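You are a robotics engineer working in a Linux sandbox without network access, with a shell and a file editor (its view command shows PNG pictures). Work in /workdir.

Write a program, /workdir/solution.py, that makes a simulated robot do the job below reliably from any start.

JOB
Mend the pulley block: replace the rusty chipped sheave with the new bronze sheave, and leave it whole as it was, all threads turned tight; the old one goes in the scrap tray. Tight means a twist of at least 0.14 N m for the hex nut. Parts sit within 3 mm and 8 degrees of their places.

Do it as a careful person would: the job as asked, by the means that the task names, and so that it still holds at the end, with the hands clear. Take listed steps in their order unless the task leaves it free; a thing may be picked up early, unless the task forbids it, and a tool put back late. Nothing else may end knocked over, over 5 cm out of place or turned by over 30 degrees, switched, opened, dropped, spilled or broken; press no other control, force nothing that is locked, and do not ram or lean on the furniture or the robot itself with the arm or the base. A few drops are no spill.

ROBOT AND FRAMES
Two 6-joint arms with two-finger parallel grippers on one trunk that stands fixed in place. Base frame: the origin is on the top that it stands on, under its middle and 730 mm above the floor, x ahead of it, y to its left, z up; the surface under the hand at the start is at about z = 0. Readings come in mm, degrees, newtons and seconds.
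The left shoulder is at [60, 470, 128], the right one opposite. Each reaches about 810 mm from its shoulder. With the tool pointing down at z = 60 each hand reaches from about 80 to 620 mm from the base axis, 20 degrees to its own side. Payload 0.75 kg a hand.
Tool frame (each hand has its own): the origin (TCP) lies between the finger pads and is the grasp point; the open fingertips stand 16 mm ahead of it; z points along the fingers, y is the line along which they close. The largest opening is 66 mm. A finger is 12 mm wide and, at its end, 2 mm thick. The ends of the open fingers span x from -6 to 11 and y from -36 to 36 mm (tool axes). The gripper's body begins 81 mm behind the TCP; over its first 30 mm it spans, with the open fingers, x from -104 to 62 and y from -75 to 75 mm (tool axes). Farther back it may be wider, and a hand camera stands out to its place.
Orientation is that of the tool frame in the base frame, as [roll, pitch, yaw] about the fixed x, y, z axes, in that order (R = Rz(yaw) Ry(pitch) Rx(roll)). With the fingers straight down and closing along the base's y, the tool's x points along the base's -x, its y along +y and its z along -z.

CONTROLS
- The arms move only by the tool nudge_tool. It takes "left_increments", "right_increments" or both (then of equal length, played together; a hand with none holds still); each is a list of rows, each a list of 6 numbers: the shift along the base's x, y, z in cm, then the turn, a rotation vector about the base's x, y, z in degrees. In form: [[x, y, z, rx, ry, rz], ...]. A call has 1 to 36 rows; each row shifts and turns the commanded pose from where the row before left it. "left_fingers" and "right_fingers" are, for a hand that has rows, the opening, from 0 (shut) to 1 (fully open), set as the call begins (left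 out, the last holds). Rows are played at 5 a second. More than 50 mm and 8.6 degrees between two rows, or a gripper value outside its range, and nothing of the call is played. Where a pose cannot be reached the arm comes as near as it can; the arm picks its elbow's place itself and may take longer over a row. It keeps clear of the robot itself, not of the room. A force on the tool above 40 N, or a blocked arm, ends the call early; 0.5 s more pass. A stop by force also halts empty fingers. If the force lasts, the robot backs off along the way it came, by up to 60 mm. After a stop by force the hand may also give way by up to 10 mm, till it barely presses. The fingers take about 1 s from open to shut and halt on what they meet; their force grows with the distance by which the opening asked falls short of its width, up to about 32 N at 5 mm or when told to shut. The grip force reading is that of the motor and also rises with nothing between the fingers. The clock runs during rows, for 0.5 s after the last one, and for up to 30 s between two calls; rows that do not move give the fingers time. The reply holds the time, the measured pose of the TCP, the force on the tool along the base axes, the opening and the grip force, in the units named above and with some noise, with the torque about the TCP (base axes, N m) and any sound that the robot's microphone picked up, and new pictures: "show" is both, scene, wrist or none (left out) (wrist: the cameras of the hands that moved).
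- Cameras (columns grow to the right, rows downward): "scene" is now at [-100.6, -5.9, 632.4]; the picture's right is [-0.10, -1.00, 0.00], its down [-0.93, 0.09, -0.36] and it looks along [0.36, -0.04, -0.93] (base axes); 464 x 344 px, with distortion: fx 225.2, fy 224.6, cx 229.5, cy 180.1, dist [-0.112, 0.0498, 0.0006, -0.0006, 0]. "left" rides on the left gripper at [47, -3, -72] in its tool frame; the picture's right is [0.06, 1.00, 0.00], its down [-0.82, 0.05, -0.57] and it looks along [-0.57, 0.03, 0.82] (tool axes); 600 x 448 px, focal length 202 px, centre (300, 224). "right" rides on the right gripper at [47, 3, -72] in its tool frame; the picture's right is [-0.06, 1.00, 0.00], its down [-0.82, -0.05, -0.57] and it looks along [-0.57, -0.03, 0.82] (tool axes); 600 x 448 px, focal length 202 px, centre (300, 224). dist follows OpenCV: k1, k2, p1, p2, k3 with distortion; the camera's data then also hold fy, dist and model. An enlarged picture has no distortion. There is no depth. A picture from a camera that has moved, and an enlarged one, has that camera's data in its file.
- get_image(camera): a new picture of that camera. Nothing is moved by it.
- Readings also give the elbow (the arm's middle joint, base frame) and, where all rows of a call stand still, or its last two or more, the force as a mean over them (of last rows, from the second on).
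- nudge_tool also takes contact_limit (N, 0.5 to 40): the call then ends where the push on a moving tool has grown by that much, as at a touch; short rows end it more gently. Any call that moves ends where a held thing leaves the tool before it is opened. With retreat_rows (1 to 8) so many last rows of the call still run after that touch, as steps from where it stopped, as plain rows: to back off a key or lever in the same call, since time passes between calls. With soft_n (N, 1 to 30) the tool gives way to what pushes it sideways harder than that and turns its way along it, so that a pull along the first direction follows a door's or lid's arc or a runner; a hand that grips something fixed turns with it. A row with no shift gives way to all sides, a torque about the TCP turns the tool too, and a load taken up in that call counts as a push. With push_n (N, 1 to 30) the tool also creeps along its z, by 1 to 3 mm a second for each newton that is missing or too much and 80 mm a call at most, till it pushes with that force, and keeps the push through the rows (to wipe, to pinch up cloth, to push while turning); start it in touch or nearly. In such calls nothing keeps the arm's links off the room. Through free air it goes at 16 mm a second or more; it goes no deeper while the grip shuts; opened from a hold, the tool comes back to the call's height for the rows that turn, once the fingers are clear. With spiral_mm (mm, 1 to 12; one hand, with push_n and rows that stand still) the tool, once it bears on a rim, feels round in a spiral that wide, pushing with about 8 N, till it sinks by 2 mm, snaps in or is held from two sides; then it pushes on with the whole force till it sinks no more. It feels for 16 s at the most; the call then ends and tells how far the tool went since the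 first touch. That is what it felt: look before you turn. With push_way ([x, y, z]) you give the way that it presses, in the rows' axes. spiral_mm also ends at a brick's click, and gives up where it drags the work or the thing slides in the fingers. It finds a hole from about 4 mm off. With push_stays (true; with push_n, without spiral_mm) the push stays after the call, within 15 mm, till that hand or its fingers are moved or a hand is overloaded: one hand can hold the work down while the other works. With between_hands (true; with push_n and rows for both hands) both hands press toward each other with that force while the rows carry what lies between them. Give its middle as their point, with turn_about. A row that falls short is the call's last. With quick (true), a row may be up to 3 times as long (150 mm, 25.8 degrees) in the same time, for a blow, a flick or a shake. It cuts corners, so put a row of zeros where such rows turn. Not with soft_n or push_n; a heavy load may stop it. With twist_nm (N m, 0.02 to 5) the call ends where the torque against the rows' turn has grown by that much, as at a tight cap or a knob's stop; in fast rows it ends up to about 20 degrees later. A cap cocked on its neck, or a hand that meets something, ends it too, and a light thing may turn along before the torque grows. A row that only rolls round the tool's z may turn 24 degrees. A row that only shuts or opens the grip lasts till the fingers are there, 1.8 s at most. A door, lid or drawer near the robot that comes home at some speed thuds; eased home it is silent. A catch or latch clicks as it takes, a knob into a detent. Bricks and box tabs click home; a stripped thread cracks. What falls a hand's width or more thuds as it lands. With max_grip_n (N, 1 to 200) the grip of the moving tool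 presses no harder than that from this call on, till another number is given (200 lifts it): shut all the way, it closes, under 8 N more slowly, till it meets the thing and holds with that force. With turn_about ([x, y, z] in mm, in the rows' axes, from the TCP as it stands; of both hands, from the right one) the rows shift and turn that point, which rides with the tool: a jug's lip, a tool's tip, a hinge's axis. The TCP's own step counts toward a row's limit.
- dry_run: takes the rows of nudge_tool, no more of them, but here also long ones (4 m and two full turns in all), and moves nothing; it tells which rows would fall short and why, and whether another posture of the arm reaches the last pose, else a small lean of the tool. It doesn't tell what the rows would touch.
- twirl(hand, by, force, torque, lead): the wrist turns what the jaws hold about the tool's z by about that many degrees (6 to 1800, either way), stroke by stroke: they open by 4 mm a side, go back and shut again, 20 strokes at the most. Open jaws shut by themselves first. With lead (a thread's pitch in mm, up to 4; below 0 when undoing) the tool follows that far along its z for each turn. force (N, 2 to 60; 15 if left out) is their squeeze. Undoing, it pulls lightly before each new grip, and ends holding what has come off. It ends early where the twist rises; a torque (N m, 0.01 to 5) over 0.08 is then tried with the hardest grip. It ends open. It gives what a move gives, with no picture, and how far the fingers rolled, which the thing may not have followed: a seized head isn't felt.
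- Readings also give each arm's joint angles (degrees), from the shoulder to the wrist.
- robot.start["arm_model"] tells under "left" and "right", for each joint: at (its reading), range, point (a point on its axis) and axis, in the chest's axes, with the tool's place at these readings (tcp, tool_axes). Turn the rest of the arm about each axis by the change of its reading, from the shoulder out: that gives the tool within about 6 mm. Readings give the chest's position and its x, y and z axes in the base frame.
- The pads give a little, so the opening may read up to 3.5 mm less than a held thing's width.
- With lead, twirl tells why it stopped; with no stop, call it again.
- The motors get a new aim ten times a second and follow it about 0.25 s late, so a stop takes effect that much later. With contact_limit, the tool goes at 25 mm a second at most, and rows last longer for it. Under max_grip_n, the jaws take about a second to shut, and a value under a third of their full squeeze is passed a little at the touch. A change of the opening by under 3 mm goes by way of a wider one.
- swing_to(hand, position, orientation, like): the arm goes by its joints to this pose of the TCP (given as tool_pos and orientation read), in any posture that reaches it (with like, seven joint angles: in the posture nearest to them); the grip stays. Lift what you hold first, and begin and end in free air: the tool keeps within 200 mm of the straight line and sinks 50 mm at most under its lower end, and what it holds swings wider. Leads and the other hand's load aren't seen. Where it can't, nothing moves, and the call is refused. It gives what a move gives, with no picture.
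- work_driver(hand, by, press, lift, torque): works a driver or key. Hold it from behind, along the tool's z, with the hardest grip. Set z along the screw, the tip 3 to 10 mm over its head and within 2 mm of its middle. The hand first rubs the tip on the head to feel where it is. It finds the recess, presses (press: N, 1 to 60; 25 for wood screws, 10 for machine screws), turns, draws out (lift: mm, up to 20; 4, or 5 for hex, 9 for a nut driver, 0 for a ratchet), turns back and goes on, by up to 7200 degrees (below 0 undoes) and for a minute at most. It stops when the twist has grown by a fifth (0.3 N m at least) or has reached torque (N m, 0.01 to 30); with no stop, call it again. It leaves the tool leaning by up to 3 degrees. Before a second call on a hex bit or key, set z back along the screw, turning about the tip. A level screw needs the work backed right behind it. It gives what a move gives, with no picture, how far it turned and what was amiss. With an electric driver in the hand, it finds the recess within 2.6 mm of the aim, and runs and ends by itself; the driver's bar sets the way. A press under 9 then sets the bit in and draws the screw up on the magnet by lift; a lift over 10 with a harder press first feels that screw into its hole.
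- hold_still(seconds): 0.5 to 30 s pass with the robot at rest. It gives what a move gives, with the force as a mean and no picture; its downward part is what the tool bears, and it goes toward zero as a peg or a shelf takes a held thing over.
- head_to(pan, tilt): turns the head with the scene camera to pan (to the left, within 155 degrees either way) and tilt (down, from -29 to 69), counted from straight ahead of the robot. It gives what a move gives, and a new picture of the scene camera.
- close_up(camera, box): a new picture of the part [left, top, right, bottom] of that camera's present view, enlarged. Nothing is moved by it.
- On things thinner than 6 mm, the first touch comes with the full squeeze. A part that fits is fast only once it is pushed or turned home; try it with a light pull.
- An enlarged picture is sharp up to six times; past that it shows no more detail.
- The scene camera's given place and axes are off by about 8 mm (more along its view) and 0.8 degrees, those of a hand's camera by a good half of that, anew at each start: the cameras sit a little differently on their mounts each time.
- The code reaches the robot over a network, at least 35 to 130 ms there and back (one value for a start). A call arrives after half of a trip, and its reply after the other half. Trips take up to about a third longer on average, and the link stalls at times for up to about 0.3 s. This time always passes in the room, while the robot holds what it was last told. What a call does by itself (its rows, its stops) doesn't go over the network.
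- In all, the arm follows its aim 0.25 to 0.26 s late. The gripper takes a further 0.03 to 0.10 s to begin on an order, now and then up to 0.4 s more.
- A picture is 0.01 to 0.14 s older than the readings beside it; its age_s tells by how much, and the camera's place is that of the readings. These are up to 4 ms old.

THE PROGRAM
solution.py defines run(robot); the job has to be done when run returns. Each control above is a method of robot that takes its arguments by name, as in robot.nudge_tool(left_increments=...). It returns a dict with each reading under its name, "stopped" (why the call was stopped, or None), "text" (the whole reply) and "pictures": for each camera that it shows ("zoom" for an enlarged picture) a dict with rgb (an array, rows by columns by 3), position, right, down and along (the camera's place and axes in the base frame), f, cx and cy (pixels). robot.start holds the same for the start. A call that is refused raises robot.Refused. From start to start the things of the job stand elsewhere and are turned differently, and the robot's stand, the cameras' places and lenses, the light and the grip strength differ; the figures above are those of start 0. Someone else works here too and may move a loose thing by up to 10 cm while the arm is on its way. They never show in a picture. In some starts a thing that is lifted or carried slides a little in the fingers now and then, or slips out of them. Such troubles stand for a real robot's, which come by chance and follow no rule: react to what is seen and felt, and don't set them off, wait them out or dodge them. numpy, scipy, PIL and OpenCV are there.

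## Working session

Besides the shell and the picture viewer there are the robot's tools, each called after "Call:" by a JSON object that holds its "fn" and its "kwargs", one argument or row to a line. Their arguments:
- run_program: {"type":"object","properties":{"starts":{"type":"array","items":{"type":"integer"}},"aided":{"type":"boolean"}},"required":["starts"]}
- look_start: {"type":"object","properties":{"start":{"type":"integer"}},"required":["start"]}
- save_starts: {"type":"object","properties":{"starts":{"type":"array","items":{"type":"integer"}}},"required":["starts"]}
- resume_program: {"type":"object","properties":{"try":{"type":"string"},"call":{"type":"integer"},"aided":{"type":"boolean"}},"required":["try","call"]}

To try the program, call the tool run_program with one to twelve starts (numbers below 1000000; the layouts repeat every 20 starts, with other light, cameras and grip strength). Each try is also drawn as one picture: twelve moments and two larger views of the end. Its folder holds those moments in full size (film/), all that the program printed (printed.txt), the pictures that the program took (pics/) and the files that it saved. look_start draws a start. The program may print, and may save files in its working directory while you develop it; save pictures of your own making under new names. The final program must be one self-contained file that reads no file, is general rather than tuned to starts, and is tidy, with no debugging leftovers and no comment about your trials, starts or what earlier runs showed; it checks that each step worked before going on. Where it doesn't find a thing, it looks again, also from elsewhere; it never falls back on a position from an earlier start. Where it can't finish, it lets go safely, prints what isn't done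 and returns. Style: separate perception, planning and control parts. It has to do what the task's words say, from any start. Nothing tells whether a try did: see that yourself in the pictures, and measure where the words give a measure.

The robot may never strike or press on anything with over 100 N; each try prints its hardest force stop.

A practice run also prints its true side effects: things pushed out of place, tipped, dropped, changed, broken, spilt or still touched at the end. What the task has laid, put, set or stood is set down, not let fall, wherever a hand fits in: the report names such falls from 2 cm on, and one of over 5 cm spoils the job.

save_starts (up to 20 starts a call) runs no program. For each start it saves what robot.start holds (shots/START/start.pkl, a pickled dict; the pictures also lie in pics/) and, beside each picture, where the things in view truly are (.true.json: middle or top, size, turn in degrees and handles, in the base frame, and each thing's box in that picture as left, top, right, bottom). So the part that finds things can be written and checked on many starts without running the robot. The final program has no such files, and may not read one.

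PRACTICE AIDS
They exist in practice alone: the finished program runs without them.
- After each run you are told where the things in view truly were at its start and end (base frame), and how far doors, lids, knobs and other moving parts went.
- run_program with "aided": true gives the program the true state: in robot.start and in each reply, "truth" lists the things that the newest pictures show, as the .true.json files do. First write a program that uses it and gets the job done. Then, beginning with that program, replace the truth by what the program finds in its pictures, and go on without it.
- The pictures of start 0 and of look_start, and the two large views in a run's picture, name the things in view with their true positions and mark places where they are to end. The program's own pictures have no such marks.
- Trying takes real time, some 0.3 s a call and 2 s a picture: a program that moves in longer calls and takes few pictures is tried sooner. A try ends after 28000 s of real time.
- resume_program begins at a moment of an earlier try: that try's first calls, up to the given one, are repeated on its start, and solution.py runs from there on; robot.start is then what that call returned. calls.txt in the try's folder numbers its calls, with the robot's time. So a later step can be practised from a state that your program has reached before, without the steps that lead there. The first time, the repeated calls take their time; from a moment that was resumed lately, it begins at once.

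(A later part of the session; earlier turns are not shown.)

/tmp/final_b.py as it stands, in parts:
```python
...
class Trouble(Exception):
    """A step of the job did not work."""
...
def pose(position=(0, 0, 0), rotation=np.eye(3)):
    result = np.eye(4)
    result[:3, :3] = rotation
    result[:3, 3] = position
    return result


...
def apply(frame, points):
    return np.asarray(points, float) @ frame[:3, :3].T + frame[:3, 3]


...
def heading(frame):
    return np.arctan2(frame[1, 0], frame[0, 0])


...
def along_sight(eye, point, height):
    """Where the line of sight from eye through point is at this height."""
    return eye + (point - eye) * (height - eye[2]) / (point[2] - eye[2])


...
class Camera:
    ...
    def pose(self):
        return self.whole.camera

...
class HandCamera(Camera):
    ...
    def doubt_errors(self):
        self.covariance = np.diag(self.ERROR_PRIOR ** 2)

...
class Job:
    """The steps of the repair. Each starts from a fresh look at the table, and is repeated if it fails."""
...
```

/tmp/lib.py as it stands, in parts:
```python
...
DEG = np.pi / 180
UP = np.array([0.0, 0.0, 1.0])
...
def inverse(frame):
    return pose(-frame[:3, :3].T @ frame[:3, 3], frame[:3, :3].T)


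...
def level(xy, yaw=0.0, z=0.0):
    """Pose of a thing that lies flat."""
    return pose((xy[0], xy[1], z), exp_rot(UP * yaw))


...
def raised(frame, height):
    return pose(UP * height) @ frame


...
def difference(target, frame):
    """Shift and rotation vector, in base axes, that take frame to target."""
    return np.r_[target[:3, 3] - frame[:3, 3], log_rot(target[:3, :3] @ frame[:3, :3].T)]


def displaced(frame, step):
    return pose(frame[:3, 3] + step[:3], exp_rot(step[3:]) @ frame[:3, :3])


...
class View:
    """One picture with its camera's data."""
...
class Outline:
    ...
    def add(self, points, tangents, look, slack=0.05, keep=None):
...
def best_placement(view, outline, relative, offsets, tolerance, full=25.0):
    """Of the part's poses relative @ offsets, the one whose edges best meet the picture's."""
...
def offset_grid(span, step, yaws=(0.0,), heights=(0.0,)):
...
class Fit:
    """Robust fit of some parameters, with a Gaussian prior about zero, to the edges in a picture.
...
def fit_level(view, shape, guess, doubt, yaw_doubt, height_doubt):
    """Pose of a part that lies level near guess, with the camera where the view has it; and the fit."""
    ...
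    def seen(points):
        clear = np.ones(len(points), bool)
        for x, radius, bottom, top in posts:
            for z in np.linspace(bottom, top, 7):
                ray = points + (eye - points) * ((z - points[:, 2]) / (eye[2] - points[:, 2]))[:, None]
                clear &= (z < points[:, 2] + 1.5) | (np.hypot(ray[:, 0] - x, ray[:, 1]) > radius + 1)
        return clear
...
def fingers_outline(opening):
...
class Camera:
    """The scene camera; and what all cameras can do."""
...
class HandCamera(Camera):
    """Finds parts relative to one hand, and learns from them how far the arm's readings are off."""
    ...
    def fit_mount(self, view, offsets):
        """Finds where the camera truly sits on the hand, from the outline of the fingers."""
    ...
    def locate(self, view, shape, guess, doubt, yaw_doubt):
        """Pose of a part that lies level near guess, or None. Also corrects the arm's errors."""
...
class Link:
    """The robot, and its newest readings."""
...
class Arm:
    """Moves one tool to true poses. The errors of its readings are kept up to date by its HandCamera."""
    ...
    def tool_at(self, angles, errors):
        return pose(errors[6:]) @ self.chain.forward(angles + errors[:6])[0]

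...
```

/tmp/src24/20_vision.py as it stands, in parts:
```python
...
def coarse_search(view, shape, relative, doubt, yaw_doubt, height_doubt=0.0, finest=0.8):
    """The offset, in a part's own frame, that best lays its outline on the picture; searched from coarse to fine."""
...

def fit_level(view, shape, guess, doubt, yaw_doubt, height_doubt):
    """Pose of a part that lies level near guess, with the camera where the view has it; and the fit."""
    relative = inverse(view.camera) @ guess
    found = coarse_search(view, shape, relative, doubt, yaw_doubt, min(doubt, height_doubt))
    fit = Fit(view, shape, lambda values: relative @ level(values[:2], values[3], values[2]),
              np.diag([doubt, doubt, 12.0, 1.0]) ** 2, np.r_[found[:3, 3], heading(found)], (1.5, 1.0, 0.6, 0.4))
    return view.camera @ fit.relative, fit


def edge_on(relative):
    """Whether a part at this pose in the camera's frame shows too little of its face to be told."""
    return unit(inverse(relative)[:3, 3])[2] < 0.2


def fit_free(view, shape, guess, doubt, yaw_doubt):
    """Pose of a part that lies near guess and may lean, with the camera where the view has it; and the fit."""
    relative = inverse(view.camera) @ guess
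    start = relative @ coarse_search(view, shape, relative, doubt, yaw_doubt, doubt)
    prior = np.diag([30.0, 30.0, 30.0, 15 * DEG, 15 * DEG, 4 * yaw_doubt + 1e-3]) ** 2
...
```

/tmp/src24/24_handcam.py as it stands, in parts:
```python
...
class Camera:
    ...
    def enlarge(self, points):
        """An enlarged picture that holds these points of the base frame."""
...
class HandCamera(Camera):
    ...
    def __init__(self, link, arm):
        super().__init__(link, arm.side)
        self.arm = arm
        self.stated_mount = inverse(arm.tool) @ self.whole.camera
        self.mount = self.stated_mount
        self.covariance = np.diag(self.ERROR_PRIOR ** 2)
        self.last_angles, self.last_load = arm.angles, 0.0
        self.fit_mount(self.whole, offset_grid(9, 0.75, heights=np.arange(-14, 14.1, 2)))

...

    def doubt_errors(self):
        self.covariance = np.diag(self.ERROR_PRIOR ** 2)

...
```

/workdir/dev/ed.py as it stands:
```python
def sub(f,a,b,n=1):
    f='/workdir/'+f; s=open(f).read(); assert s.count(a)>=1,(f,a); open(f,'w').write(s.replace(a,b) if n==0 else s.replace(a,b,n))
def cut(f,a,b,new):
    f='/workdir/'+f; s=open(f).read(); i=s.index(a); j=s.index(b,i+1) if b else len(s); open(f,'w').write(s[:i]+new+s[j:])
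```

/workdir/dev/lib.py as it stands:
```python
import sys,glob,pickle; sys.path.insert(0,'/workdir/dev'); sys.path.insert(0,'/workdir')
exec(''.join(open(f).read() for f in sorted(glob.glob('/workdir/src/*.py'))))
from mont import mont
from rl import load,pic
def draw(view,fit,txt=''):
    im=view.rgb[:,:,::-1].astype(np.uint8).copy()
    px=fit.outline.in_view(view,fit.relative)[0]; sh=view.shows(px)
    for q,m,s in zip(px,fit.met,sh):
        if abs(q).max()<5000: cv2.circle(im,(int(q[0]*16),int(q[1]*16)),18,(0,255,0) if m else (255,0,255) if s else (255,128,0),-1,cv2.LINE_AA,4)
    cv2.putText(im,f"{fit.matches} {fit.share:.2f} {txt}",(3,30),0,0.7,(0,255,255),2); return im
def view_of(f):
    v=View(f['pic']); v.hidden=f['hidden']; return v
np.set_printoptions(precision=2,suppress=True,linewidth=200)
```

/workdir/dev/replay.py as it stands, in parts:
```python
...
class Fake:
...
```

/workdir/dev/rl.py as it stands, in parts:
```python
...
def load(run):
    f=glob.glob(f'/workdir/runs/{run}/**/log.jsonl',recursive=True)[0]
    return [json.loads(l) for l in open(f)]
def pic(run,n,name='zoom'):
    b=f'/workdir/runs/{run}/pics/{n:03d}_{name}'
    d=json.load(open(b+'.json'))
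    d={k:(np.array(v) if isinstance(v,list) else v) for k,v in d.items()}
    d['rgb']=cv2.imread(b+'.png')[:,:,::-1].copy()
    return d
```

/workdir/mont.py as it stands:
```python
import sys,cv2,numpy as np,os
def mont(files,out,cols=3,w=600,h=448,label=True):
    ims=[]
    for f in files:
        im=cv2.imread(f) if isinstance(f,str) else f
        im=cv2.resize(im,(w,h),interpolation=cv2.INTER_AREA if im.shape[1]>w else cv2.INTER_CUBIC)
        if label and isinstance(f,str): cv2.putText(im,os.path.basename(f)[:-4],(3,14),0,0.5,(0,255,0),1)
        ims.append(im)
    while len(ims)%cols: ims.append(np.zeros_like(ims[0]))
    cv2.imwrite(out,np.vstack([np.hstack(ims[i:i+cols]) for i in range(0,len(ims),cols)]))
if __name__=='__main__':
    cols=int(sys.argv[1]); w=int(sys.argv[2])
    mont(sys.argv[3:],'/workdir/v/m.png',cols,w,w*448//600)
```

```bash
cd /workdir; cat dev/rl.py; cat > /tmp/t20.py <<'EOF'
import sys; sys.path.insert(0,'/workdir/dev')
from lib import *
import lib
st=pickle.load(open('/workdir/shots/83/start.pkl','rb'))
class R: start=st; Refused=ValueError
ims=[]
F=lib.Fit; _i=F.__init__
def init(self,view,*a):
    _i(self,view,*a); ims.append(draw(view,self)); print('fit',self.share,self.matches,self.values[:3],self.values[3:]/DEG)
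F.__init__=init
j=Job(R)
for h,n in zip(j.hands,(10,100)):
    c=h.camera; print(h.arm.side,'stated',c.stated_mount[:3,3],'mount',c.mount[:3,3],h.arm.opening)
    v=View(pic('032_start83',n,'zoom'))
    print(c.fit_mount(v, offset_grid(2, 0.5, heights=np.arange(-3, 3.1))),c.mount[:3,3])
    print(c.fit_mount(v, offset_grid(9, 0.75, heights=np.arange(-14, 14.1,2))),c.mount[:3,3])
mont(ims,'/workdir/v/m.png',3,600,448)
EOF
python3 /tmp/t20.py
```

```text
import json,numpy as np,cv2,glob,os
def load(run):
    f=glob.glob(f'/workdir/runs/{run}/**/log.jsonl',recursive=True)[0]
    return [json.loads(l) for l in open(f)]
def pic(run,n,name='zoom'):
    b=f'/workdir/runs/{run}/pics/{n:03d}_{name}'
    d=json.load(open(b+'.json'))
    d={k:(np.array(v) if isinstance(v,list) else v) for k,v in d.items()}
    d['rgb']=cv2.imread(b+'.png')[:,:,::-1].copy()
    return d
fit 0.9931506849315068 145 [ 0.7  -4.54  3.81] [ 0.14 -0.12  0.11]
fit 0.6301369863013698 92 [0.48 7.58 5.3 ] [ 0.06  0.09 -0.95]
left stated [ 46.38  -3.62 -71.99] mount [ 45.    -4.41 -77.61] 66.0
fit 0.9931506849315068 145 [ 0.68 -4.75  4.24] [ 0.34 -0.16  0.07]
True [ 45.34  -4.48 -77.92]
fit 0.9931506849315068 145 [ 0.68 -4.75  4.24] [ 0.34 -0.16  0.07]
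True [ 45.33  -4.48 -77.93]
right stated [ 44.5    2.73 -68.04] mount [ 44.5    2.73 -68.04] 66.0
fit 0.5398230088495575 61 [ -7.93   7.23 -18.9 ] [0.08 0.03 0.15]
False [ 44.5    2.73 -68.04]
fit 0.5616438356164384 82 [0.18 7.69 5.19] [ 0.3   0.32 -1.47]
False [ 44.5    2.73 -68.04]
```

View /workdir/v/m.png

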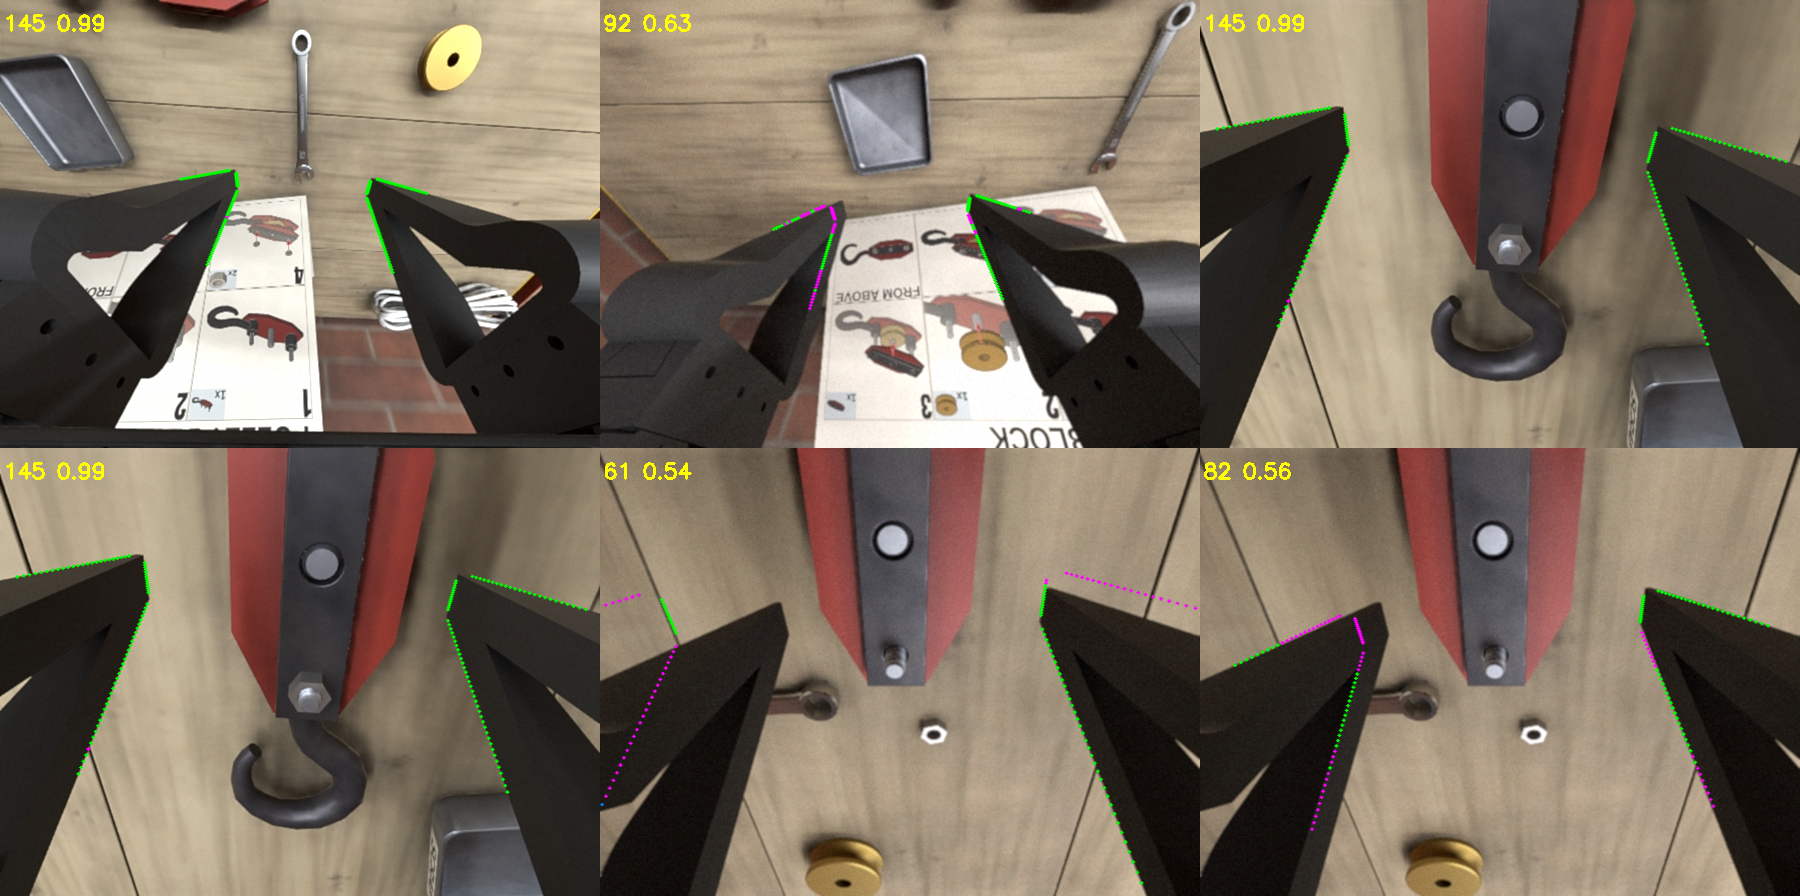

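Call:
{"fn": "save_starts", "kwargs": {
  "starts": [1000,1001,1002,1003,1004,1005,1006,1007,1008,1009,1010,1011,1012,1013,1014,1015,1016,1017,1018,1019]
}}

```text
shots/1000: start.pkl, pics/000_scene.true.json, pics/000_right.true.json, pics/000_left.true.json
shots/1001: start.pkl, pics/000_scene.true.json, pics/000_right.true.json, pics/000_left.true.json
shots/1002: start.pkl, pics/000_scene.true.json, pics/000_right.true.json, pics/000_left.true.json
shots/1003: start.pkl, pics/000_scene.true.json, pics/000_right.true.json, pics/000_left.true.json
shots/1004: start.pkl, pics/000_scene.true.json, pics/000_right.true.json, pics/000_left.true.json
shots/1005: start.pkl, pics/000_scene.true.json, pics/000_right.true.json, pics/000_left.true.json
shots/1006: start.pkl, pics/000_scene.true.json, pics/000_right.true.json, pics/000_left.true.json
shots/1007: start.pkl, pics/000_scene.true.json, pics/000_right.true.json, pics/000_left.true.json
shots/1008: start.pkl, pics/000_scene.true.json, pics/000_right.true.json, pics/000_left.true.json
shots/1009: start.pkl, pics/000_scene.true.json, pics/000_right.true.json, pics/000_left.true.json
shots/1010: start.pkl, pics/000_scene.true.json, pics/000_right.true.json, pics/000_left.true.json
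shots/1011: start.pkl, pics/000_scene.true.json, pics/000_right.true.json, pics/000_left.true.json
shots/1012: start.pkl, pics/000_scene.true.json, pics/000_right.true.json, pics/000_left.true.json
shots/1013: start.pkl, pics/000_scene.true.json, pics/000_right.true.json, pics/000_left.true.json
shots/1014: start.pkl, pics/000_scene.true.json, pics/000_right.true.json, pics/000_left.true.json
shots/1015: start.pkl, pics/000_scene.true.json, pics/000_right.true.json, pics/000_left.true.json
shots/1016: start.pkl, pics/000_scene.true.json, pics/000_right.true.json, pics/000_left.true.json
shots/1017: start.pkl, pics/000_scene.true.json, pics/000_right.true.json, pics/000_left.true.json
shots/1018: start.pkl, pics/000_scene.true.json, pics/000_right.true.json, pics/000_left.true.json
shots/1019: start.pkl, pics/000_scene.true.json, pics/000_right.true.json, pics/000_left.true.json
```

Call:
{"fn": "save_starts", "kwargs": {
  "starts": [1020,1021,1022,1023,1024,1025,1026,1027,1028,1029,1030,1031,1032,1033,1034,1035,1036,1037,1038,1039]
}}

```text
shots/1020: start.pkl, pics/000_scene.true.json, pics/000_right.true.json, pics/000_left.true.json
shots/1021: start.pkl, pics/000_scene.true.json, pics/000_right.true.json, pics/000_left.true.json
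shots/1022: start.pkl, pics/000_scene.true.json, pics/000_right.true.json, pics/000_left.true.json
shots/1023: start.pkl, pics/000_scene.true.json, pics/000_right.true.json, pics/000_left.true.json
shots/1024: start.pkl, pics/000_scene.true.json, pics/000_right.true.json, pics/000_left.true.json
shots/1025: start.pkl, pics/000_scene.true.json, pics/000_right.true.json, pics/000_left.true.json
shots/1026: start.pkl, pics/000_scene.true.json, pics/000_right.true.json, pics/000_left.true.json
shots/1027: start.pkl, pics/000_scene.true.json, pics/000_right.true.json, pics/000_left.true.json
shots/1028: start.pkl, pics/000_scene.true.json, pics/000_right.true.json, pics/000_left.true.json
shots/1029: start.pkl, pics/000_scene.true.json, pics/000_right.true.json, pics/000_left.true.json
shots/1030: start.pkl, pics/000_scene.true.json, pics/000_right.true.json, pics/000_left.true.json
shots/1031: start.pkl, pics/000_scene.true.json, pics/000_right.true.json, pics/000_left.true.json
shots/1032: start.pkl, pics/000_scene.true.json, pics/000_right.true.json, pics/000_left.true.json
shots/1033: start.pkl, pics/000_scene.true.json, pics/000_right.true.json, pics/000_left.true.json
shots/1034: start.pkl, pics/000_scene.true.json, pics/000_right.true.json, pics/000_left.true.json
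shots/1035: start.pkl, pics/000_scene.true.json, pics/000_right.true.json, pics/000_left.true.json
shots/1036: start.pkl, pics/000_scene.true.json, pics/000_right.true.json, pics/000_left.true.json
shots/1037: start.pkl, pics/000_scene.true.json, pics/000_right.true.json, pics/000_left.true.json
shots/1038: start.pkl, pics/000_scene.true.json, pics/000_right.true.json, pics/000_left.true.json
shots/1039: start.pkl, pics/000_scene.true.json, pics/000_right.true.json, pics/000_left.true.json
```

Call:
{"fn": "save_starts", "kwargs": {
  "starts": [1040,1041,1042,1043,1044,1045,1046,1047,1048,1049,1050,1051,1052,1053,1054,1055,1056,1057,1058,1059]
}}

```text
shots/1040: start.pkl, pics/000_scene.true.json, pics/000_right.true.json, pics/000_left.true.json
shots/1041: start.pkl, pics/000_scene.true.json, pics/000_right.true.json, pics/000_left.true.json
shots/1042: start.pkl, pics/000_scene.true.json, pics/000_right.true.json, pics/000_left.true.json
shots/1043: start.pkl, pics/000_scene.true.json, pics/000_right.true.json, pics/000_left.true.json
shots/1044: start.pkl, pics/000_scene.true.json, pics/000_right.true.json, pics/000_left.true.json
shots/1045: start.pkl, pics/000_scene.true.json, pics/000_right.true.json, pics/000_left.true.json
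shots/1046: start.pkl, pics/000_scene.true.json, pics/000_right.true.json, pics/000_left.true.json
shots/1047: start.pkl, pics/000_scene.true.json, pics/000_right.true.json, pics/000_left.true.json
shots/1048: start.pkl, pics/000_scene.true.json, pics/000_right.true.json, pics/000_left.true.json
shots/1049: start.pkl, pics/000_scene.true.json, pics/000_right.true.json, pics/000_left.true.json
shots/1050: start.pkl, pics/000_scene.true.json, pics/000_right.true.json, pics/000_left.true.json
shots/1051: start.pkl, pics/000_scene.true.json, pics/000_right.true.json, pics/000_left.true.json
shots/1052: start.pkl, pics/000_scene.true.json, pics/000_right.true.json, pics/000_left.true.json
shots/1053: start.pkl, pics/000_scene.true.json, pics/000_right.true.json, pics/000_left.true.json
shots/1054: start.pkl, pics/000_scene.true.json, pics/000_right.true.json, pics/000_left.true.json
shots/1055: start.pkl, pics/000_scene.true.json, pics/000_right.true.json, pics/000_left.true.json
shots/1056: start.pkl, pics/000_scene.true.json, pics/000_right.true.json, pics/000_left.true.json
shots/1057: start.pkl, pics/000_scene.true.json, pics/000_right.true.json, pics/000_left.true.json
shots/1058: start.pkl, pics/000_scene.true.json, pics/000_right.true.json, pics/000_left.true.json
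shots/1059: start.pkl, pics/000_scene.true.json, pics/000_right.true.json, pics/000_left.true.json
```

```bash
cd /workdir; ls shots | wc -l; cat > /tmp/t21.py <<'EOF'
import sys,time; sys.path.insert(0,'/workdir/dev')
from lib import *
import lib,os
res=[]
def fit_mount(self, view, offsets):
    outline = fingers_outline(self.arm.opening)
    stated = inverse(self.stated_mount)
    grid=offset_grid(15,1.0,heights=np.arange(-36,48.1,3))
    offset = best_placement(view, outline, stated, self.stated_mount@grid@stated, 1.2)
    start = difference(stated @ offset, stated)
    fit = Fit(view, lambda eye: outline, lambda values: displaced(stated, values),
              np.diag(np.r_[4, 4, 10, [0.3 * DEG] * 3] ** 2), start, (2.5, 1.5, 1.0, 0.5, 0.5))
    res.append((int(n),self.arm.side=='right',fit.share,*fit.values[:3],*fit.values[3:]/DEG,*self.stated_mount[:3,3],*inverse(fit.relative)[:3,3],view.focal[0]))
lib.HandCamera.fit_mount=fit_mount
t=time.time()
for n in sorted(os.listdir('/workdir/shots'),key=int):
    st=pickle.load(open(f'/workdir/shots/{n}/start.pkl','rb'))
    class R: start=st; Refused=ValueError
    Job(R)
res=np.array(res); np.save('/tmp/mounts.npy',res); print(len(res),time.time()-t)
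print(res.mean(0));print(res.std(0));print(res.min(0));print(res.max(0))
print(res[np.argsort(res[:,2])[:6]]); print(res[np.argsort(-abs(res[:,5]))[:8]])
print(np.corrcoef(res[:,[3,4,5,15]].T))
EOF
python3 /tmp/t21.py
```

```text
81
162 100.4703996181488
[765.96   0.5    0.98   0.39   0.41  -0.23   0.04  -0.02  -0.02  47.53   0.16 -71.81  47.77  -0.23 -71.36 202.1 ]
[445.79   0.5    0.03   2.9    2.82   5.48   0.12   0.16   0.29   0.95   2.89   0.78   3.89   3.98   4.38   0.  ]
[  0.     0.     0.84  -6.88  -5.36 -19.1   -0.23  -0.53  -0.57  44.5   -4.73 -72.99  35.67 -10.43 -81.08 202.1 ]
[1059.      1.      1.      7.87    9.57   15.36    0.36    0.39    0.78   49.48    3.89  -67.37   57.32   10.35  -57.06  202.1 ]
[[1048.      1.      0.84   -1.12   -3.78   -8.47   -0.02    0.04   -0.34   47.6     3.33  -71.4    39.55    3.99  -66.66  202.1 ]
 [1028.      0.      0.84   -5.01   -4.73   -4.62    0.25   -0.03   -0.1    49.2    -3.8   -72.71   43.29    1.52  -71.47  202.1 ]
 [1035.      1.      0.85   -0.89    0.39    1.74    0.02    0.07    0.19   48.11    3.48  -71.29   49.39    4.56  -72.47  202.1 ]
 [   7.      1.      0.86   -0.87    3.37   10.14   -0.06    0.06   -0.49   47.12    3.37  -71.19   55.56    4.85  -77.6   202.1 ]
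 [1017.      0.      0.87    1.86   -1.54    0.09    0.21   -0.23   -0.24   46.41   -3.08  -72.38   45.34   -5.25  -73.16  202.1 ]
 [1008.      1.      0.87    5.03   -0.37   -0.47   -0.12    0.18   -0.2    46.82    2.81  -71.51   46.39   -2.    -71.44  202.1 ]]
[[1012.      0.      0.97   -2.09   -0.86  -19.1     0.09   -0.39    0.43   47.53   -4.23  -72.25   36.07   -1.87  -57.06  202.1 ]
 [1023.      0.      0.98    3.49   -2.04  -15.77   -0.1    -0.53   -0.24   46.77   -0.9   -72.6    35.67   -4.41  -60.93  202.1 ]
 [1055.      1.      0.95   -0.42    1.51   15.36   -0.11    0.26    0.69   45.14    3.26  -67.37   54.97    4.72  -79.17  202.1 ]
 [  83.      1.      0.96    3.42    5.29   14.55   -0.04    0.05    0.1    44.5     2.73  -68.04   57.32    0.16  -76.93  202.1 ]
 [1059.      1.      1.     -0.69   -2.03   12.58   -0.19    0.06    0.02   46.76    2.75  -69.03   52.02    3.85  -80.66  202.1 ]
 [   0.      0.      1.     -0.62    2.92  -10.95    0.25   -0.24    0.55   48.04   -1.48  -72.11   44.46   -0.94  -61.27  202.1 ]
 [1016.      1.      1.      1.8    -2.86  -10.93    0.15    0.19   -0.27   48.12    3.03  -71.33   39.76    0.95  -63.95  202.1 ]
 [1007.      0.      1.      2.71   -1.18  -10.46    0.36   -0.03   -0.55   49.19   -1.89  -72.77   42.46   -4.28  -64.62  202.1 ]]
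[[ 1.   -0.01  0.05 -0.  ]
 [-0.01  1.    0.14  0.  ]
 [ 0.05  0.14  1.    0.  ]
 [-0.    0.    0.    1.  ]]
```

```bash
cd /workdir; PYTHONPATH=$PYTHONPATH:dev python3 - <<'EOF'
from ed import *
f='src/24_handcam.py'
sub(f,"self.fit_mount(self.whole, offset_grid(9, 0.75, heights=np.arange(-14, 14.1, 2)))","self.fit_mount(self.whole, 15.0)")
cut(f,"    def fit_mount(self, view, offsets):","    def doubt_errors",'''    def fit_mount(self, view, doubt):
        """Finds where the camera truly sits on the hand, from the outline of the fingers. Tells whether it could."""
        outline = fingers_outline(self.arm.opening)
        stated, known = inverse(self.stated_mount), inverse(self.mount)
        shifts = offset_grid(doubt, 1.0, heights=np.arange(-2 * doubt, 2 * doubt + 1, 3.0))
        start = difference(known @ best_placement(view, outline, known, self.mount @ shifts @ known, 1.2), stated)
        fit = Fit(view, lambda eye: outline, lambda values: displaced(stated, values),
                  np.diag(np.r_[3, 3, 6, [0.3 * DEG] * 3] ** 2), start, (2.5, 1.5, 1.0, 0.5, 0.5))
        if fit.share > 0.7:
            self.mount = inverse(fit.relative)
        return fit.share > 0.7

    def refine_mount(self):
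        """Refines the mount by an enlarged picture of the open fingers."""
        view = self.enlarge(apply(self.arm.tool, fingers_outline(self.arm.opening).points))
        if not any(self.fit_mount(view, doubt) for doubt in (3.0, 15.0)) and self.mount is self.stated_mount:
            raise Trouble(f"the {self.name} camera does not make out its fingers")

''')
EOF
cat dev/dbg.py; cat dev/replay.py; nproc
```

```text
# ---------- development only ----------
import time as _time
_T0=_time.process_time()
_fit_init=Fit.__init__
_N=[0]; _ROBOT=[None]
def _dbg_fit(self,view,shape,place,prior,start,spans):
    _fit_init(self,view,shape,place,prior,start,spans)
    im=view.rgb[:,:,::-1].astype(np.uint8).copy()
    px=self.outline.in_view(view,self.relative)[0]; sh=view.shows(px)
    for q,m,s in zip(px,self.met,sh):
        if abs(q).max()<5000: cv2.circle(im,(int(q[0]*16),int(q[1]*16)),14,(0,255,0) if m else (255,0,255) if s else (255,128,0),-1,cv2.LINE_AA,4)
    n=_ROBOT[0]._n if _ROBOT[0] else 0
    cv2.putText(im,f"{self.matches} {self.share:.2f}",(3,40),0,0.7,(0,255,255),2)
    _N[0]+=1; cv2.imwrite(f"fit_{n:03d}_{_N[0]:03d}.jpg",im,[1,90])
    print(f"   [{n}] fit {getattr(shape,'__name__','?')} n={self.matches} share={self.share:.2f}")
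Fit.__init__=_dbg_fit
_move=Arm.move
def _dbg_move(self,target,*a,**k):
    ok=_move(self,target,*a,**k); d=difference(self.tool,target)
    print(f"   [{_ROBOT[0]._n}] {self.side[0]} move to {np.round(target[:3,3],1)} err {np.round(d[:3],1)} {np.round(d[3:]/DEG,1)} F {self.reading('wrist_force')} w {self.opening}",'' if ok else 'STOP')
    return ok
Arm.move=_dbg_move
_trim=Arm.trim
def _dbg_trim(self,target,*a,**k):
    q=self.angles; ok=_trim(self,target,*a,**k); d=difference(self.tool,target)
    print(f"   [{_ROBOT[0]._n}] {self.side[0]} trim err {np.round(d[:3],1)} {np.round(d[3:]/DEG,1)} dq {np.round((self.angles-q)/DEG,2)} sag {np.round(self.extra_sag/DEG,1)}")
    return ok
Arm.trim=_dbg_trim
_call=Link.call
def _dbg_call(self,control,**k):
    r=_call(self,control,**k)
    extra=[l for l in r['text'].split('\n') if not l.startswith(('left_','right_','clock','chest','head pan')) and 'joints allow' not in l and 'of its own' not in l]
    if extra and extra!=['taken']: print(f"   [{_ROBOT[0]._n}] {control} t={r.get('clock')}:",' | '.join(extra).replace('; the commanded pose is now the measured one',''))
    return r
Link.call=_dbg_call
_look=Hand.look
def _dbg_look(self,thing,*a,**k):
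    p=thing.pose; _look(self,thing,*a,**k); d=difference(thing.pose,p)
    print(f"   [{_ROBOT[0]._n}] look {thing.name} at {np.round(thing.pose[:2,3],1)} {heading(thing.pose)/DEG:.1f} moved {np.round(d[:2],1)} {d[5]/DEG:.1f} tool z {self.arm.tool[2,3]:.1f} tilt {tilt(self.arm.tool)/DEG:.1f}",*(('dz',d[2].round(1),'dlean',(d[3:5]/DEG).round(1)) if thing.fallen else ()))
Hand.look=_dbg_look
_cg=Hand.sees_part
def _dbg_cg(self):
    g=self.grip; r=_cg(self); d=difference(self.grip,g)
    print(f"   [{_ROBOT[0]._n}] grip {self.held.name} {np.round(self.grip[:3,3],1)} lean {np.round(self.grip[:2,2]/DEG,1)} changed {np.round(d[:3],1)} {np.round(d[3:]/DEG,1)}")
    return r
Hand.sees_part=_dbg_cg
_sv=Scene.survey
def _dbg_sv(self,things):
    r=_sv(self,things)
    print(f"   [{_ROBOT[0]._n}] survey",[(t.name,None if t.pose is None else (*np.round(t.pose[:2,3]).tolist(),round(heading(t.pose)/DEG))) for t in things],'missing',[t.name for t in r])
    return r
Scene.survey=_dbg_sv
_fs=free_spot
def free_spot(scene,part,*a):
    p=_fs(scene,part,*a); im=cv2.applyColorMap(np.clip(scene.table.room*3,0,255).astype(np.uint8),cv2.COLORMAP_VIRIDIS)
    c=((apply(p,np.c_[part.corners,np.zeros(len(part.corners))])[:,:2]-TableMap.CORNER)/2).astype(np.int32)[:,::-1].copy()
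    cv2.polylines(im,[c],True,(0,0,255),2); cv2.imwrite(f"spot_{_ROBOT[0]._n:03d}.jpg",im[::-1,::-1]); return p
_mn=Hand.measure_nut
def _dbg_mn(self,nut):
    b=nut.lift; _mn(self,nut); print(f"   [{_ROBOT[0]._n}] nut lift {b:.2f} -> {nut.lift:.2f} turn {wrap(heading(nut.seat),60*DEG)/DEG:.1f}")
Hand.measure_nut=_dbg_mn
_st=HandCamera.stud
def _dbg_st(self,guess,*a):
    r=_st(self,guess,*a); print(f"   [{_ROBOT[0]._n}] stud off",None if r is None else (r-guess)[:2,3]); return r
HandCamera.stud=_dbg_st
_cal=Hand.calibrate
def _dbg_cal(self,thing):
    _cal(self,thing); print(f"   [{_ROBOT[0]._n}] calibrated {self.arm.side} on {thing.name}",self.arm.errors[:6]/DEG,self.arm.errors[6:])
Hand.calibrate=_dbg_cal
def _wrap(cls,name,before,after):
    fn=getattr(cls,name)
    def w(self,*a,**k):
        b=before(self,*a); r=fn(self,*a,**k); print(f"   [{_ROBOT[0]._n}] {name}",*after(self,b,r,*a)); return r
    setattr(cls,name,w)
_wrap(Hand,'stroke',lambda s,*a:0,lambda s,b,r,nut,*a:(r,round(nut.lift,2),s.arm.tool[2,3].round(1),round(s.arm.angles[5]/DEG,1),round(-float(s.arm.reading("wrist_torque") @ s.arm.tool[:3, 2]),3),s.arm.opening))
_wrap(Hand,'comes_away',lambda s:s.arm.tool[2,3],lambda s,b,r:(r,round(s.arm.tool[2,3]-b,1),'of',round(s.arm.give(6.0)+2,1)))
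_wrap(Arm,'sink',lambda s,*a:s.tool[2,3],lambda s,b,r,d,*a:(r,round(d,1),'went',round(b-s.tool[2,3],1),s.reading('wrist_force')))
_wrap(Hand,'let_go',lambda s,*a:(s.held.name,(s.arm.tool@s.grip)[:3,3],*a),lambda s,b,r,*a:b)
_ch=Job.clear_hands
def _dbg_ch(self):
    _ch(self); print("STEP",_STEP[0],self.link.readings["clock"])
Job.clear_hands=_dbg_ch
_STEP=['']; _at=Job.attempt
def _dbg_at(self,name,*a):
    _STEP[0]=name; return _at(self,name,*a)
Job.attempt=_dbg_at
_rt=Hand.retrieve
def _dbg_rt(self,part,grasp):
    tool=part.pose@grasp
    print(f"RETRIEVE [{_ROBOT[0]._n}] {self.arm.side} {part.name} at {part.pose[:3,3].round()} tilt {tilt(part.pose)/DEG:.0f} pitch {tilt(grasp)/DEG:.0f} tool {tilt(tool)/DEG:.0f} clash {clash(self.scene,part,tool):.0f} spare {self.arm.spare_reach(tool):.0f} awk {awkwardness(self.arm,tool):.1f} cal {self.calibrated}")
    _rt(self,part,grasp); print("RETRIEVED")
Hand.retrieve=_dbg_rt
_run=run
def run(robot):
    np.set_printoptions(precision=2,suppress=True,linewidth=200)
    _ROBOT[0]=Logged(robot)
    import sys,io,contextlib,traceback
    with open('out.txt','w') as f, contextlib.redirect_stdout(f):
        try: _run(_ROBOT[0])
        except Exception: traceback.print_exc(file=f)
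        print('cpu',round(_time.process_time()-_T0,1))
    print(''.join(l for l in open('out.txt') if l.startswith(('While','Not done','The pulley','Trace')) or 'Error' in l)[-160:])
"""replays a run's own solution.py on its logged replies and collects every Fit"""
import sys,os,glob,pickle,io,contextlib,tempfile; sys.path.insert(0,'/workdir/dev')
from rl import *
class End(BaseException): pass
class Fake:
    class Refused(Exception): pass
    def __init__(s,run,upto=10**9):
        s.run=run; s.L=[e for e in load(run) if e['call']!='note']; s.i=0; s.upto=upto
        s.nums=sorted({int(os.path.basename(f).split('_')[0]) for f in glob.glob(f'/workdir/runs/{run}/pics/*.png')})
        s.start=s.reply(s.L[0]); s._n=0
    def reply(s,e):
        r=dict(e['r'])
        if e['pics']:
            if e['pic']>=len(s.nums): raise End
            r['pictures']={p:pic(s.run,s.nums[e['pic']],p) for p in e['pics']}
        return r
    def note(s,**k): pass
    def __getattr__(s,name):
        def call(**kw):
            s.i+=1
            if s.i>=len(s.L) or s.L[s.i]['call']!=name or s.i>s.upto: raise End
            s._n=s.L[s.i]['n']
            if 'refused' in s.L[s.i]['r']: raise s.Refused(s.L[s.i]['r']['refused'])
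            return s.reply(s.L[s.i])
        return call
def fits(run,upto=10**9):
    src=open(f'/workdir/runs/{run}/solution.py').read().split('\nclass Logged')[0]
    G={}; exec(src,G); out=[]; F=Fake(run,upto); init=G['Fit'].__init__
    def hook(self,view,shape,*a,**k):
        init(self,view,shape,*a,**k)
        out.append(dict(run=run,n=F._n,shape=getattr(shape,'__name__','?'),rel=self.relative,share=self.share,matches=self.matches,hidden=view.hidden.copy(),camera=view.camera,
            pic=dict(rgb=view.rgb.astype(np.uint8),f=view.focal[0],cx=view.centre[0]+.5,cy=view.centre[1]+.5,position=view.camera[:3,3],right=view.camera[:3,0],down=view.camera[:3,1],along=view.camera[:3,2])))
    G['Fit'].__init__=hook
    with contextlib.redirect_stdout(io.StringIO()):
        try: G['run'](F)
        except (End,Exception) as e: pass
    return out
def view_of(f,G):
    v=G['View'](f['pic']); v.hidden=f['hidden']; return v
if __name__=='__main__':
    out=[]
    for run in sys.argv[2:]:
        o=fits(run); print(run,len(o)); out+=o
    pickle.dump(out,open(sys.argv[1],'wb'))
2
```

```bash
cd /workdir; cat > /tmp/t22.py <<'EOF'
import sys,os,glob,pickle,io,contextlib; sys.path.insert(0,'/workdir/dev')
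from replay import *
def pk(view): return dict(hidden=view.hidden.copy(),pic=dict(rgb=view.rgb.astype(np.uint8),f=view.focal[0],cx=view.centre[0]+.5,cy=view.centre[1]+.5,position=view.camera[:3,3],right=view.camera[:3,0],down=view.camera[:3,1],along=view.camera[:3,2]))
A=[];B=[]
for d in sorted(glob.glob('/workdir/runs/026*'))[int(sys.argv[1])::2]:
    run=os.path.basename(d)
    src=open(f'{d}/solution.py').read().split('\nclass Logged')[0]
    G={}; exec(src,G); F=Fake(run,400)
    fl=G['fit_level']
    def hook(view,shape,guess,doubt,yd,hd):
        r=fl(view,shape,guess,doubt,yd,hd)
        if view.camera[2,3]>500 and r[1].good: A.append(dict(pk(view),run=run,n=F._n,shape=shape.__name__,guess=guess,doubt=doubt,yd=yd,found=r[0],share=r[1].share))
        return r
    G['fit_level']=hook
    cal=G['Hand'].calibrate; loc=G['HandCamera'].locate; cur=[]
    def hl(self,view,shape,guess,doubt,yd):
        e=dict(pk(view),run=run,n=F._n,shape=shape.__name__,guess=guess,side=self.arm.side,mount=self.mount,readings={k:v for k,v in self.link.readings.items() if k!='pictures'})
        r=loc(self,view,shape,guess,doubt,yd); e.update(found=r,errors=self.arm.errors.copy()); cur.append(e); return r
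    def hc(self,thing):
        cur.clear(); cal(self,thing); B.append(cur[0])
    G['Hand'].calibrate=hc; G['HandCamera'].locate=hl
    with contextlib.redirect_stdout(io.StringIO()):
        try: G['run'](F)
        except End: pass
    print(run,F._n,len(A),len(B),flush=True)
pickle.dump((A,B),open(f'/tmp/tails{sys.argv[1]}.pkl','wb'))
EOF
(OMP_NUM_THREADS=1 python3 /tmp/t22.py 0 & OMP_NUM_THREADS=1 python3 /tmp/t22.py 1; wait)
```

```text
026_start53 400 18 2
026_start54 400 21 2
026_start56 400 40 4
026_start58 400 60 6
026_start55 400 36 4
026_start60 400 78 8
026_start57 400 56 6
026_start62 400 98 10
026_start59 400 74 8
026_start64 400 115 12
026_start61 400 90 10
026_start63 400 108 12
```

```bash
cd /workdir; cat > /tmp/t23.py <<'EOF'
import sys,time; sys.path.insert(0,'/workdir/dev')
from lib import *
import lib,collections
A=[];B=[]
for i in 0,1:
    a,b=pickle.load(open(f'/tmp/tails{i}.pkl','rb')); A+=a;B+=b
hz={}
for r in sorted({e['run'] for e in A}):
    z=[e['found'][2,3] for e in A if e['run']==r and 'block' in e['shape']]; hz[r]=np.median(z); print(r,np.round(z))
res=collections.defaultdict(list); seen=set()
for e in A:
    key=(e['run'],e['shape'],e['yd']>1)
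    if key in seen: continue
    seen.add(key); row=[]
    for err in -36,-27,-18,0,18,27,36:
        v=view_of(e); eye=v.camera[:3,3].copy()
        v.camera=raised(v.camera,err-hz[e['run']])
        g=e['guess'].copy(); g[:3,3]=along_sight(v.camera[:3,3],g[:3,3]+UP*(err-hz[e['run']]),g[2,3])
        f,fit=lib.fit_level(v,getattr(lib,e['shape']),g,e['doubt'],e['yd'],Camera.HEIGHT_DOUBT)
        row.append(fit.share*fit.good)
    res[e['shape']].append(row)
for k,v in res.items():
    v=np.array(v); print(k,len(v),'fails',(v==0).sum(0),'mean',v.mean(0),'min',v.min(0))
EOF
cat > /tmp/t24.py <<'EOF'
import sys,time; sys.path.insert(0,'/workdir/dev')
from lib import *
import lib,collections
B=[]
for i in 0,1: B+=pickle.load(open(f'/tmp/tails{i}.pkl','rb'))[1]
print(np.std([e['errors'][:6]/DEG for e in B],0))
rng=np.random.default_rng(1); out=[]
for e in B:
    L=load(e['run']); st=dict(L[0]['r']); st['pictures']={p:pic(e['run'],0,p) for p in L[0]['pics']}
    class R: start=st; Refused=ValueError
    link=Link(R); arm=Arm(link,e['side']); lib.HandCamera.fit_mount=lambda *a:0; cam=HandCamera(link,arm); cam.mount=e['mount']; link.readings=e['readings']
    q=arm.angles
    for k in range(8):
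        u=rng.normal(size=6); u*=4.6/np.linalg.norm(u)
        miss=np.r_[0,0,0,u[:3]*np.array([2.2,1.7,3.0])*DEG,0,0,u[5]*2.5]
        arm.errors=e['errors']-miss; cam.doubt_errors(); cam.last_angles=q
        v=view_of(e); v.camera=cam.pose
        t=time.time()
        r=cam.locate(v,getattr(lib,e['shape']),level(u[3:5]*9)@e['found'],35.0,15*DEG)
        if r is None: r=cam.locate(v,getattr(lib,e['shape']),level(u[3:5]*9)@e['found'],60.0,15*DEG)
        true=inverse(arm.tool_at(q,e['errors']))@e['found']
        d=99 if r is None else np.linalg.norm(difference(inverse(arm.tool)@r,true)[:3])
        out.append(d)
        if d>2: print(e['run'],e['side'],e['shape'],u,d,flush=True)
out=np.array(out); print(len(out),(out>2).sum(),(out==99).sum())
EOF
(OMP_NUM_THREADS=1 python3 /tmp/t23.py > /tmp/o23 2>&1 & OMP_NUM_THREADS=1 python3 /tmp/t24.py > /tmp/o24 2>&1; wait); cat /tmp/o23 /tmp/o24
```

```text
026_start53 [-4. -3. -3. -7. -8. -8. -7. -0. -0.]
026_start54 [-2. -2. -2. -2. -2. -6. -4. -4. -5. -5. -2. -1. -1.]
026_start55 [ 2.  2.  2. -1. -1. -0. -1. -1.  3.]
026_start56 [10.  9. 10.  6.  6.  6.  6.  6. 11. 12. 12.]
026_start57 [4. 4. 4. 3. 4. 4. 3. 3. 5. 5.]
026_start58 [-2. -1. -2. -3. -3. -3. -3. -3. -3. -3. -1.]
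026_start59 [-6. -5. -5. -8. -8. -7. -7. -6. -4.]
026_start60 [9. 9. 9. 7. 8. 8. 8. 8. 7. 9.]
026_start61 [6. 7. 7. 3. 4. 4. 4. 4. 7.]
026_start62 [6. 7. 7. 5. 5. 5. 5. 4. 4. 7.]
026_start63 [-6. -6. -6. -8. -8. -7. -8. -6. -6.]
026_start64 [ 7.  8.  9.  5.  5.  5.  5. 11. 12.]
closed_block_outline 24 fails [1 0 0 0 0 1 3] mean [0.83 0.91 0.91 0.91 0.91 0.86 0.71] min [0.   0.8  0.79 0.79 0.8  0.   0.  ]
block_with_sheave_outline 12 fails [5 0 0 0 0 0 1] mean [0.39 0.95 0.95 0.95 0.95 0.9  0.71] min [0.   0.89 0.91 0.91 0.92 0.63 0.  ]
tray_outline 21 fails [12  1  1  0  7  6  3] mean [0.33 0.79 0.82 0.87 0.54 0.56 0.66] min [0.  0.  0.  0.7 0.  0.  0. ]
open_block_outline 12 fails [5 0 0 0 0 0 2] mean [0.36 0.93 0.94 0.94 0.94 0.93 0.69] min [0.   0.86 0.9  0.9  0.91 0.76 0.  ]
sheave_outline 12 fails [4 0 0 0 0 0 1] mean [0.6  0.92 0.92 0.95 0.95 0.95 0.87] min [0.   0.86 0.86 0.86 0.93 0.91 0.  ]
cheek_outline 14 fails [0 0 0 0 0 0 2] mean [0.83 0.89 0.89 0.89 0.88 0.88 0.73] min [0.63 0.76 0.73 0.73 0.74 0.73 0.  ]
loose_nut_outline 12 fails [0 0 0 0 0 0 0] mean [0.98 0.98 0.98 0.98 0.98 0.98 0.98] min [0.87 0.91 0.94 0.93 0.91 0.92 0.93]
[0.06 0.14 0.13 2.05 0.89 0.05]
026_start57 left open_block_outline [-4.02  1.62 -0.93  0.85 -0.89 -0.16] 2.888276900457051
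026_start56 right sheave_outline [-2.86  1.07  2.88  0.76 -1.47 -0.92] 2.7858040557716426
026_start56 right sheave_outline [ 0.53 -4.07  0.38  0.51 -1.56 -1.21] 2.2668059258647317
192 3 0
```

```bash
cd /workdir; sed -n '/def tray_outline/,/^def finger/p' src/22_shapes.py; grep -n "TRAY_" src/22_shapes.py | head; PYTHONPATH=$PYTHONPATH:dev python3 - <<'EOF'
from ed import *
f='src/20_vision.py'
cut(f,"def fit_level(","def edge_on",'''def fit_level(view, shape, guess, doubt, yaw_doubt, height_doubt):
    """Pose of a part that lies level near guess, with the camera where the view has it; and the fit."""
    relative = inverse(view.camera) @ guess
    found = relative @ coarse_search(view, shape, relative, doubt, yaw_doubt, min(doubt, height_doubt))
    fits = []
    for farther in 0.0, 0.02, -0.02, 0.04, -0.04:  # the camera's place is least sure along its view
        start = pose(found[:3, 3] * farther) @ found
        start = inverse(relative) @ start @ coarse_search(view, shape, start, 4.0, 2 * DEG)
        fits.append(Fit(view, shape, lambda values: relative @ level(values[:2], values[3], values[2]),
                        np.diag([doubt, doubt, 12.0, 1.0]) ** 2, np.r_[start[:3, 3], heading(start)],
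                        (1.5, 1.0, 0.6, 0.4)))
        if fits[-1].share > 0.8:
            break
    fit = max(fits, key=lambda fit: fit.share)
    return view.camera @ fit.relative, fit


''')
EOF
time OMP_NUM_THREADS=1 python3 /tmp/t23.py | tail -7
```

```text
def tray_outline(eye):
    outline = Outline()
    for a, b, beyond in sides(TRAY_CORNERS, eye):
        z, slack = (TRAY_RIM, 0.8) if beyond < 0 else (4.0, 1.0)
        outline.line((*a, z), (*b, z), GREY, trim=12, slack=slack)
    return outline


def finger_corners(opening, side, outer=26.0, inner=40.0):
7:TRAY_CORNERS = rectangle(54.5, 59.5)
13:TRAY_FLOOR, TRAY_RIM = 4.0, 21.5
129:    for a, b, beyond in sides(TRAY_CORNERS, eye):
130:        z, slack = (TRAY_RIM, 0.8) if beyond < 0 else (4.0, 1.0)
closed_block_outline 24 fails [0 0 0 0 0 0 0] mean [0.89 0.91 0.91 0.91 0.91 0.91 0.9 ] min [0.81 0.82 0.82 0.8  0.81 0.8  0.8 ]
block_with_sheave_outline 12 fails [0 0 0 0 0 0 0] mean [0.94 0.95 0.95 0.95 0.95 0.95 0.95] min [0.88 0.89 0.91 0.91 0.92 0.91 0.9 ]
tray_outline 21 fails [0 0 0 0 0 0 0] mean [0.84 0.86 0.87 0.89 0.89 0.86 0.83] min [0.71 0.71 0.71 0.7  0.73 0.73 0.73]
open_block_outline 12 fails [0 0 0 0 0 0 0] mean [0.92 0.93 0.94 0.94 0.94 0.94 0.94] min [0.81 0.86 0.9  0.9  0.91 0.9  0.9 ]
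sheave_outline 12 fails [0 0 0 0 0 0 0] mean [0.91 0.92 0.92 0.94 0.95 0.95 0.95] min [0.85 0.86 0.86 0.86 0.92 0.91 0.91]
cheek_outline 14 fails [0 0 0 0 0 0 0] mean [0.88 0.89 0.89 0.89 0.89 0.88 0.88] min [0.72 0.76 0.74 0.75 0.74 0.74 0.74]
loose_nut_outline 12 fails [0 0 0 0 0 0 0] mean [0.98 0.98 0.98 0.98 0.98 0.98 0.98] min [0.87 0.91 0.94 0.93 0.91 0.92 0.93]
real	3m51.198s
user	3m55.831s
sys	0m11.844s
```

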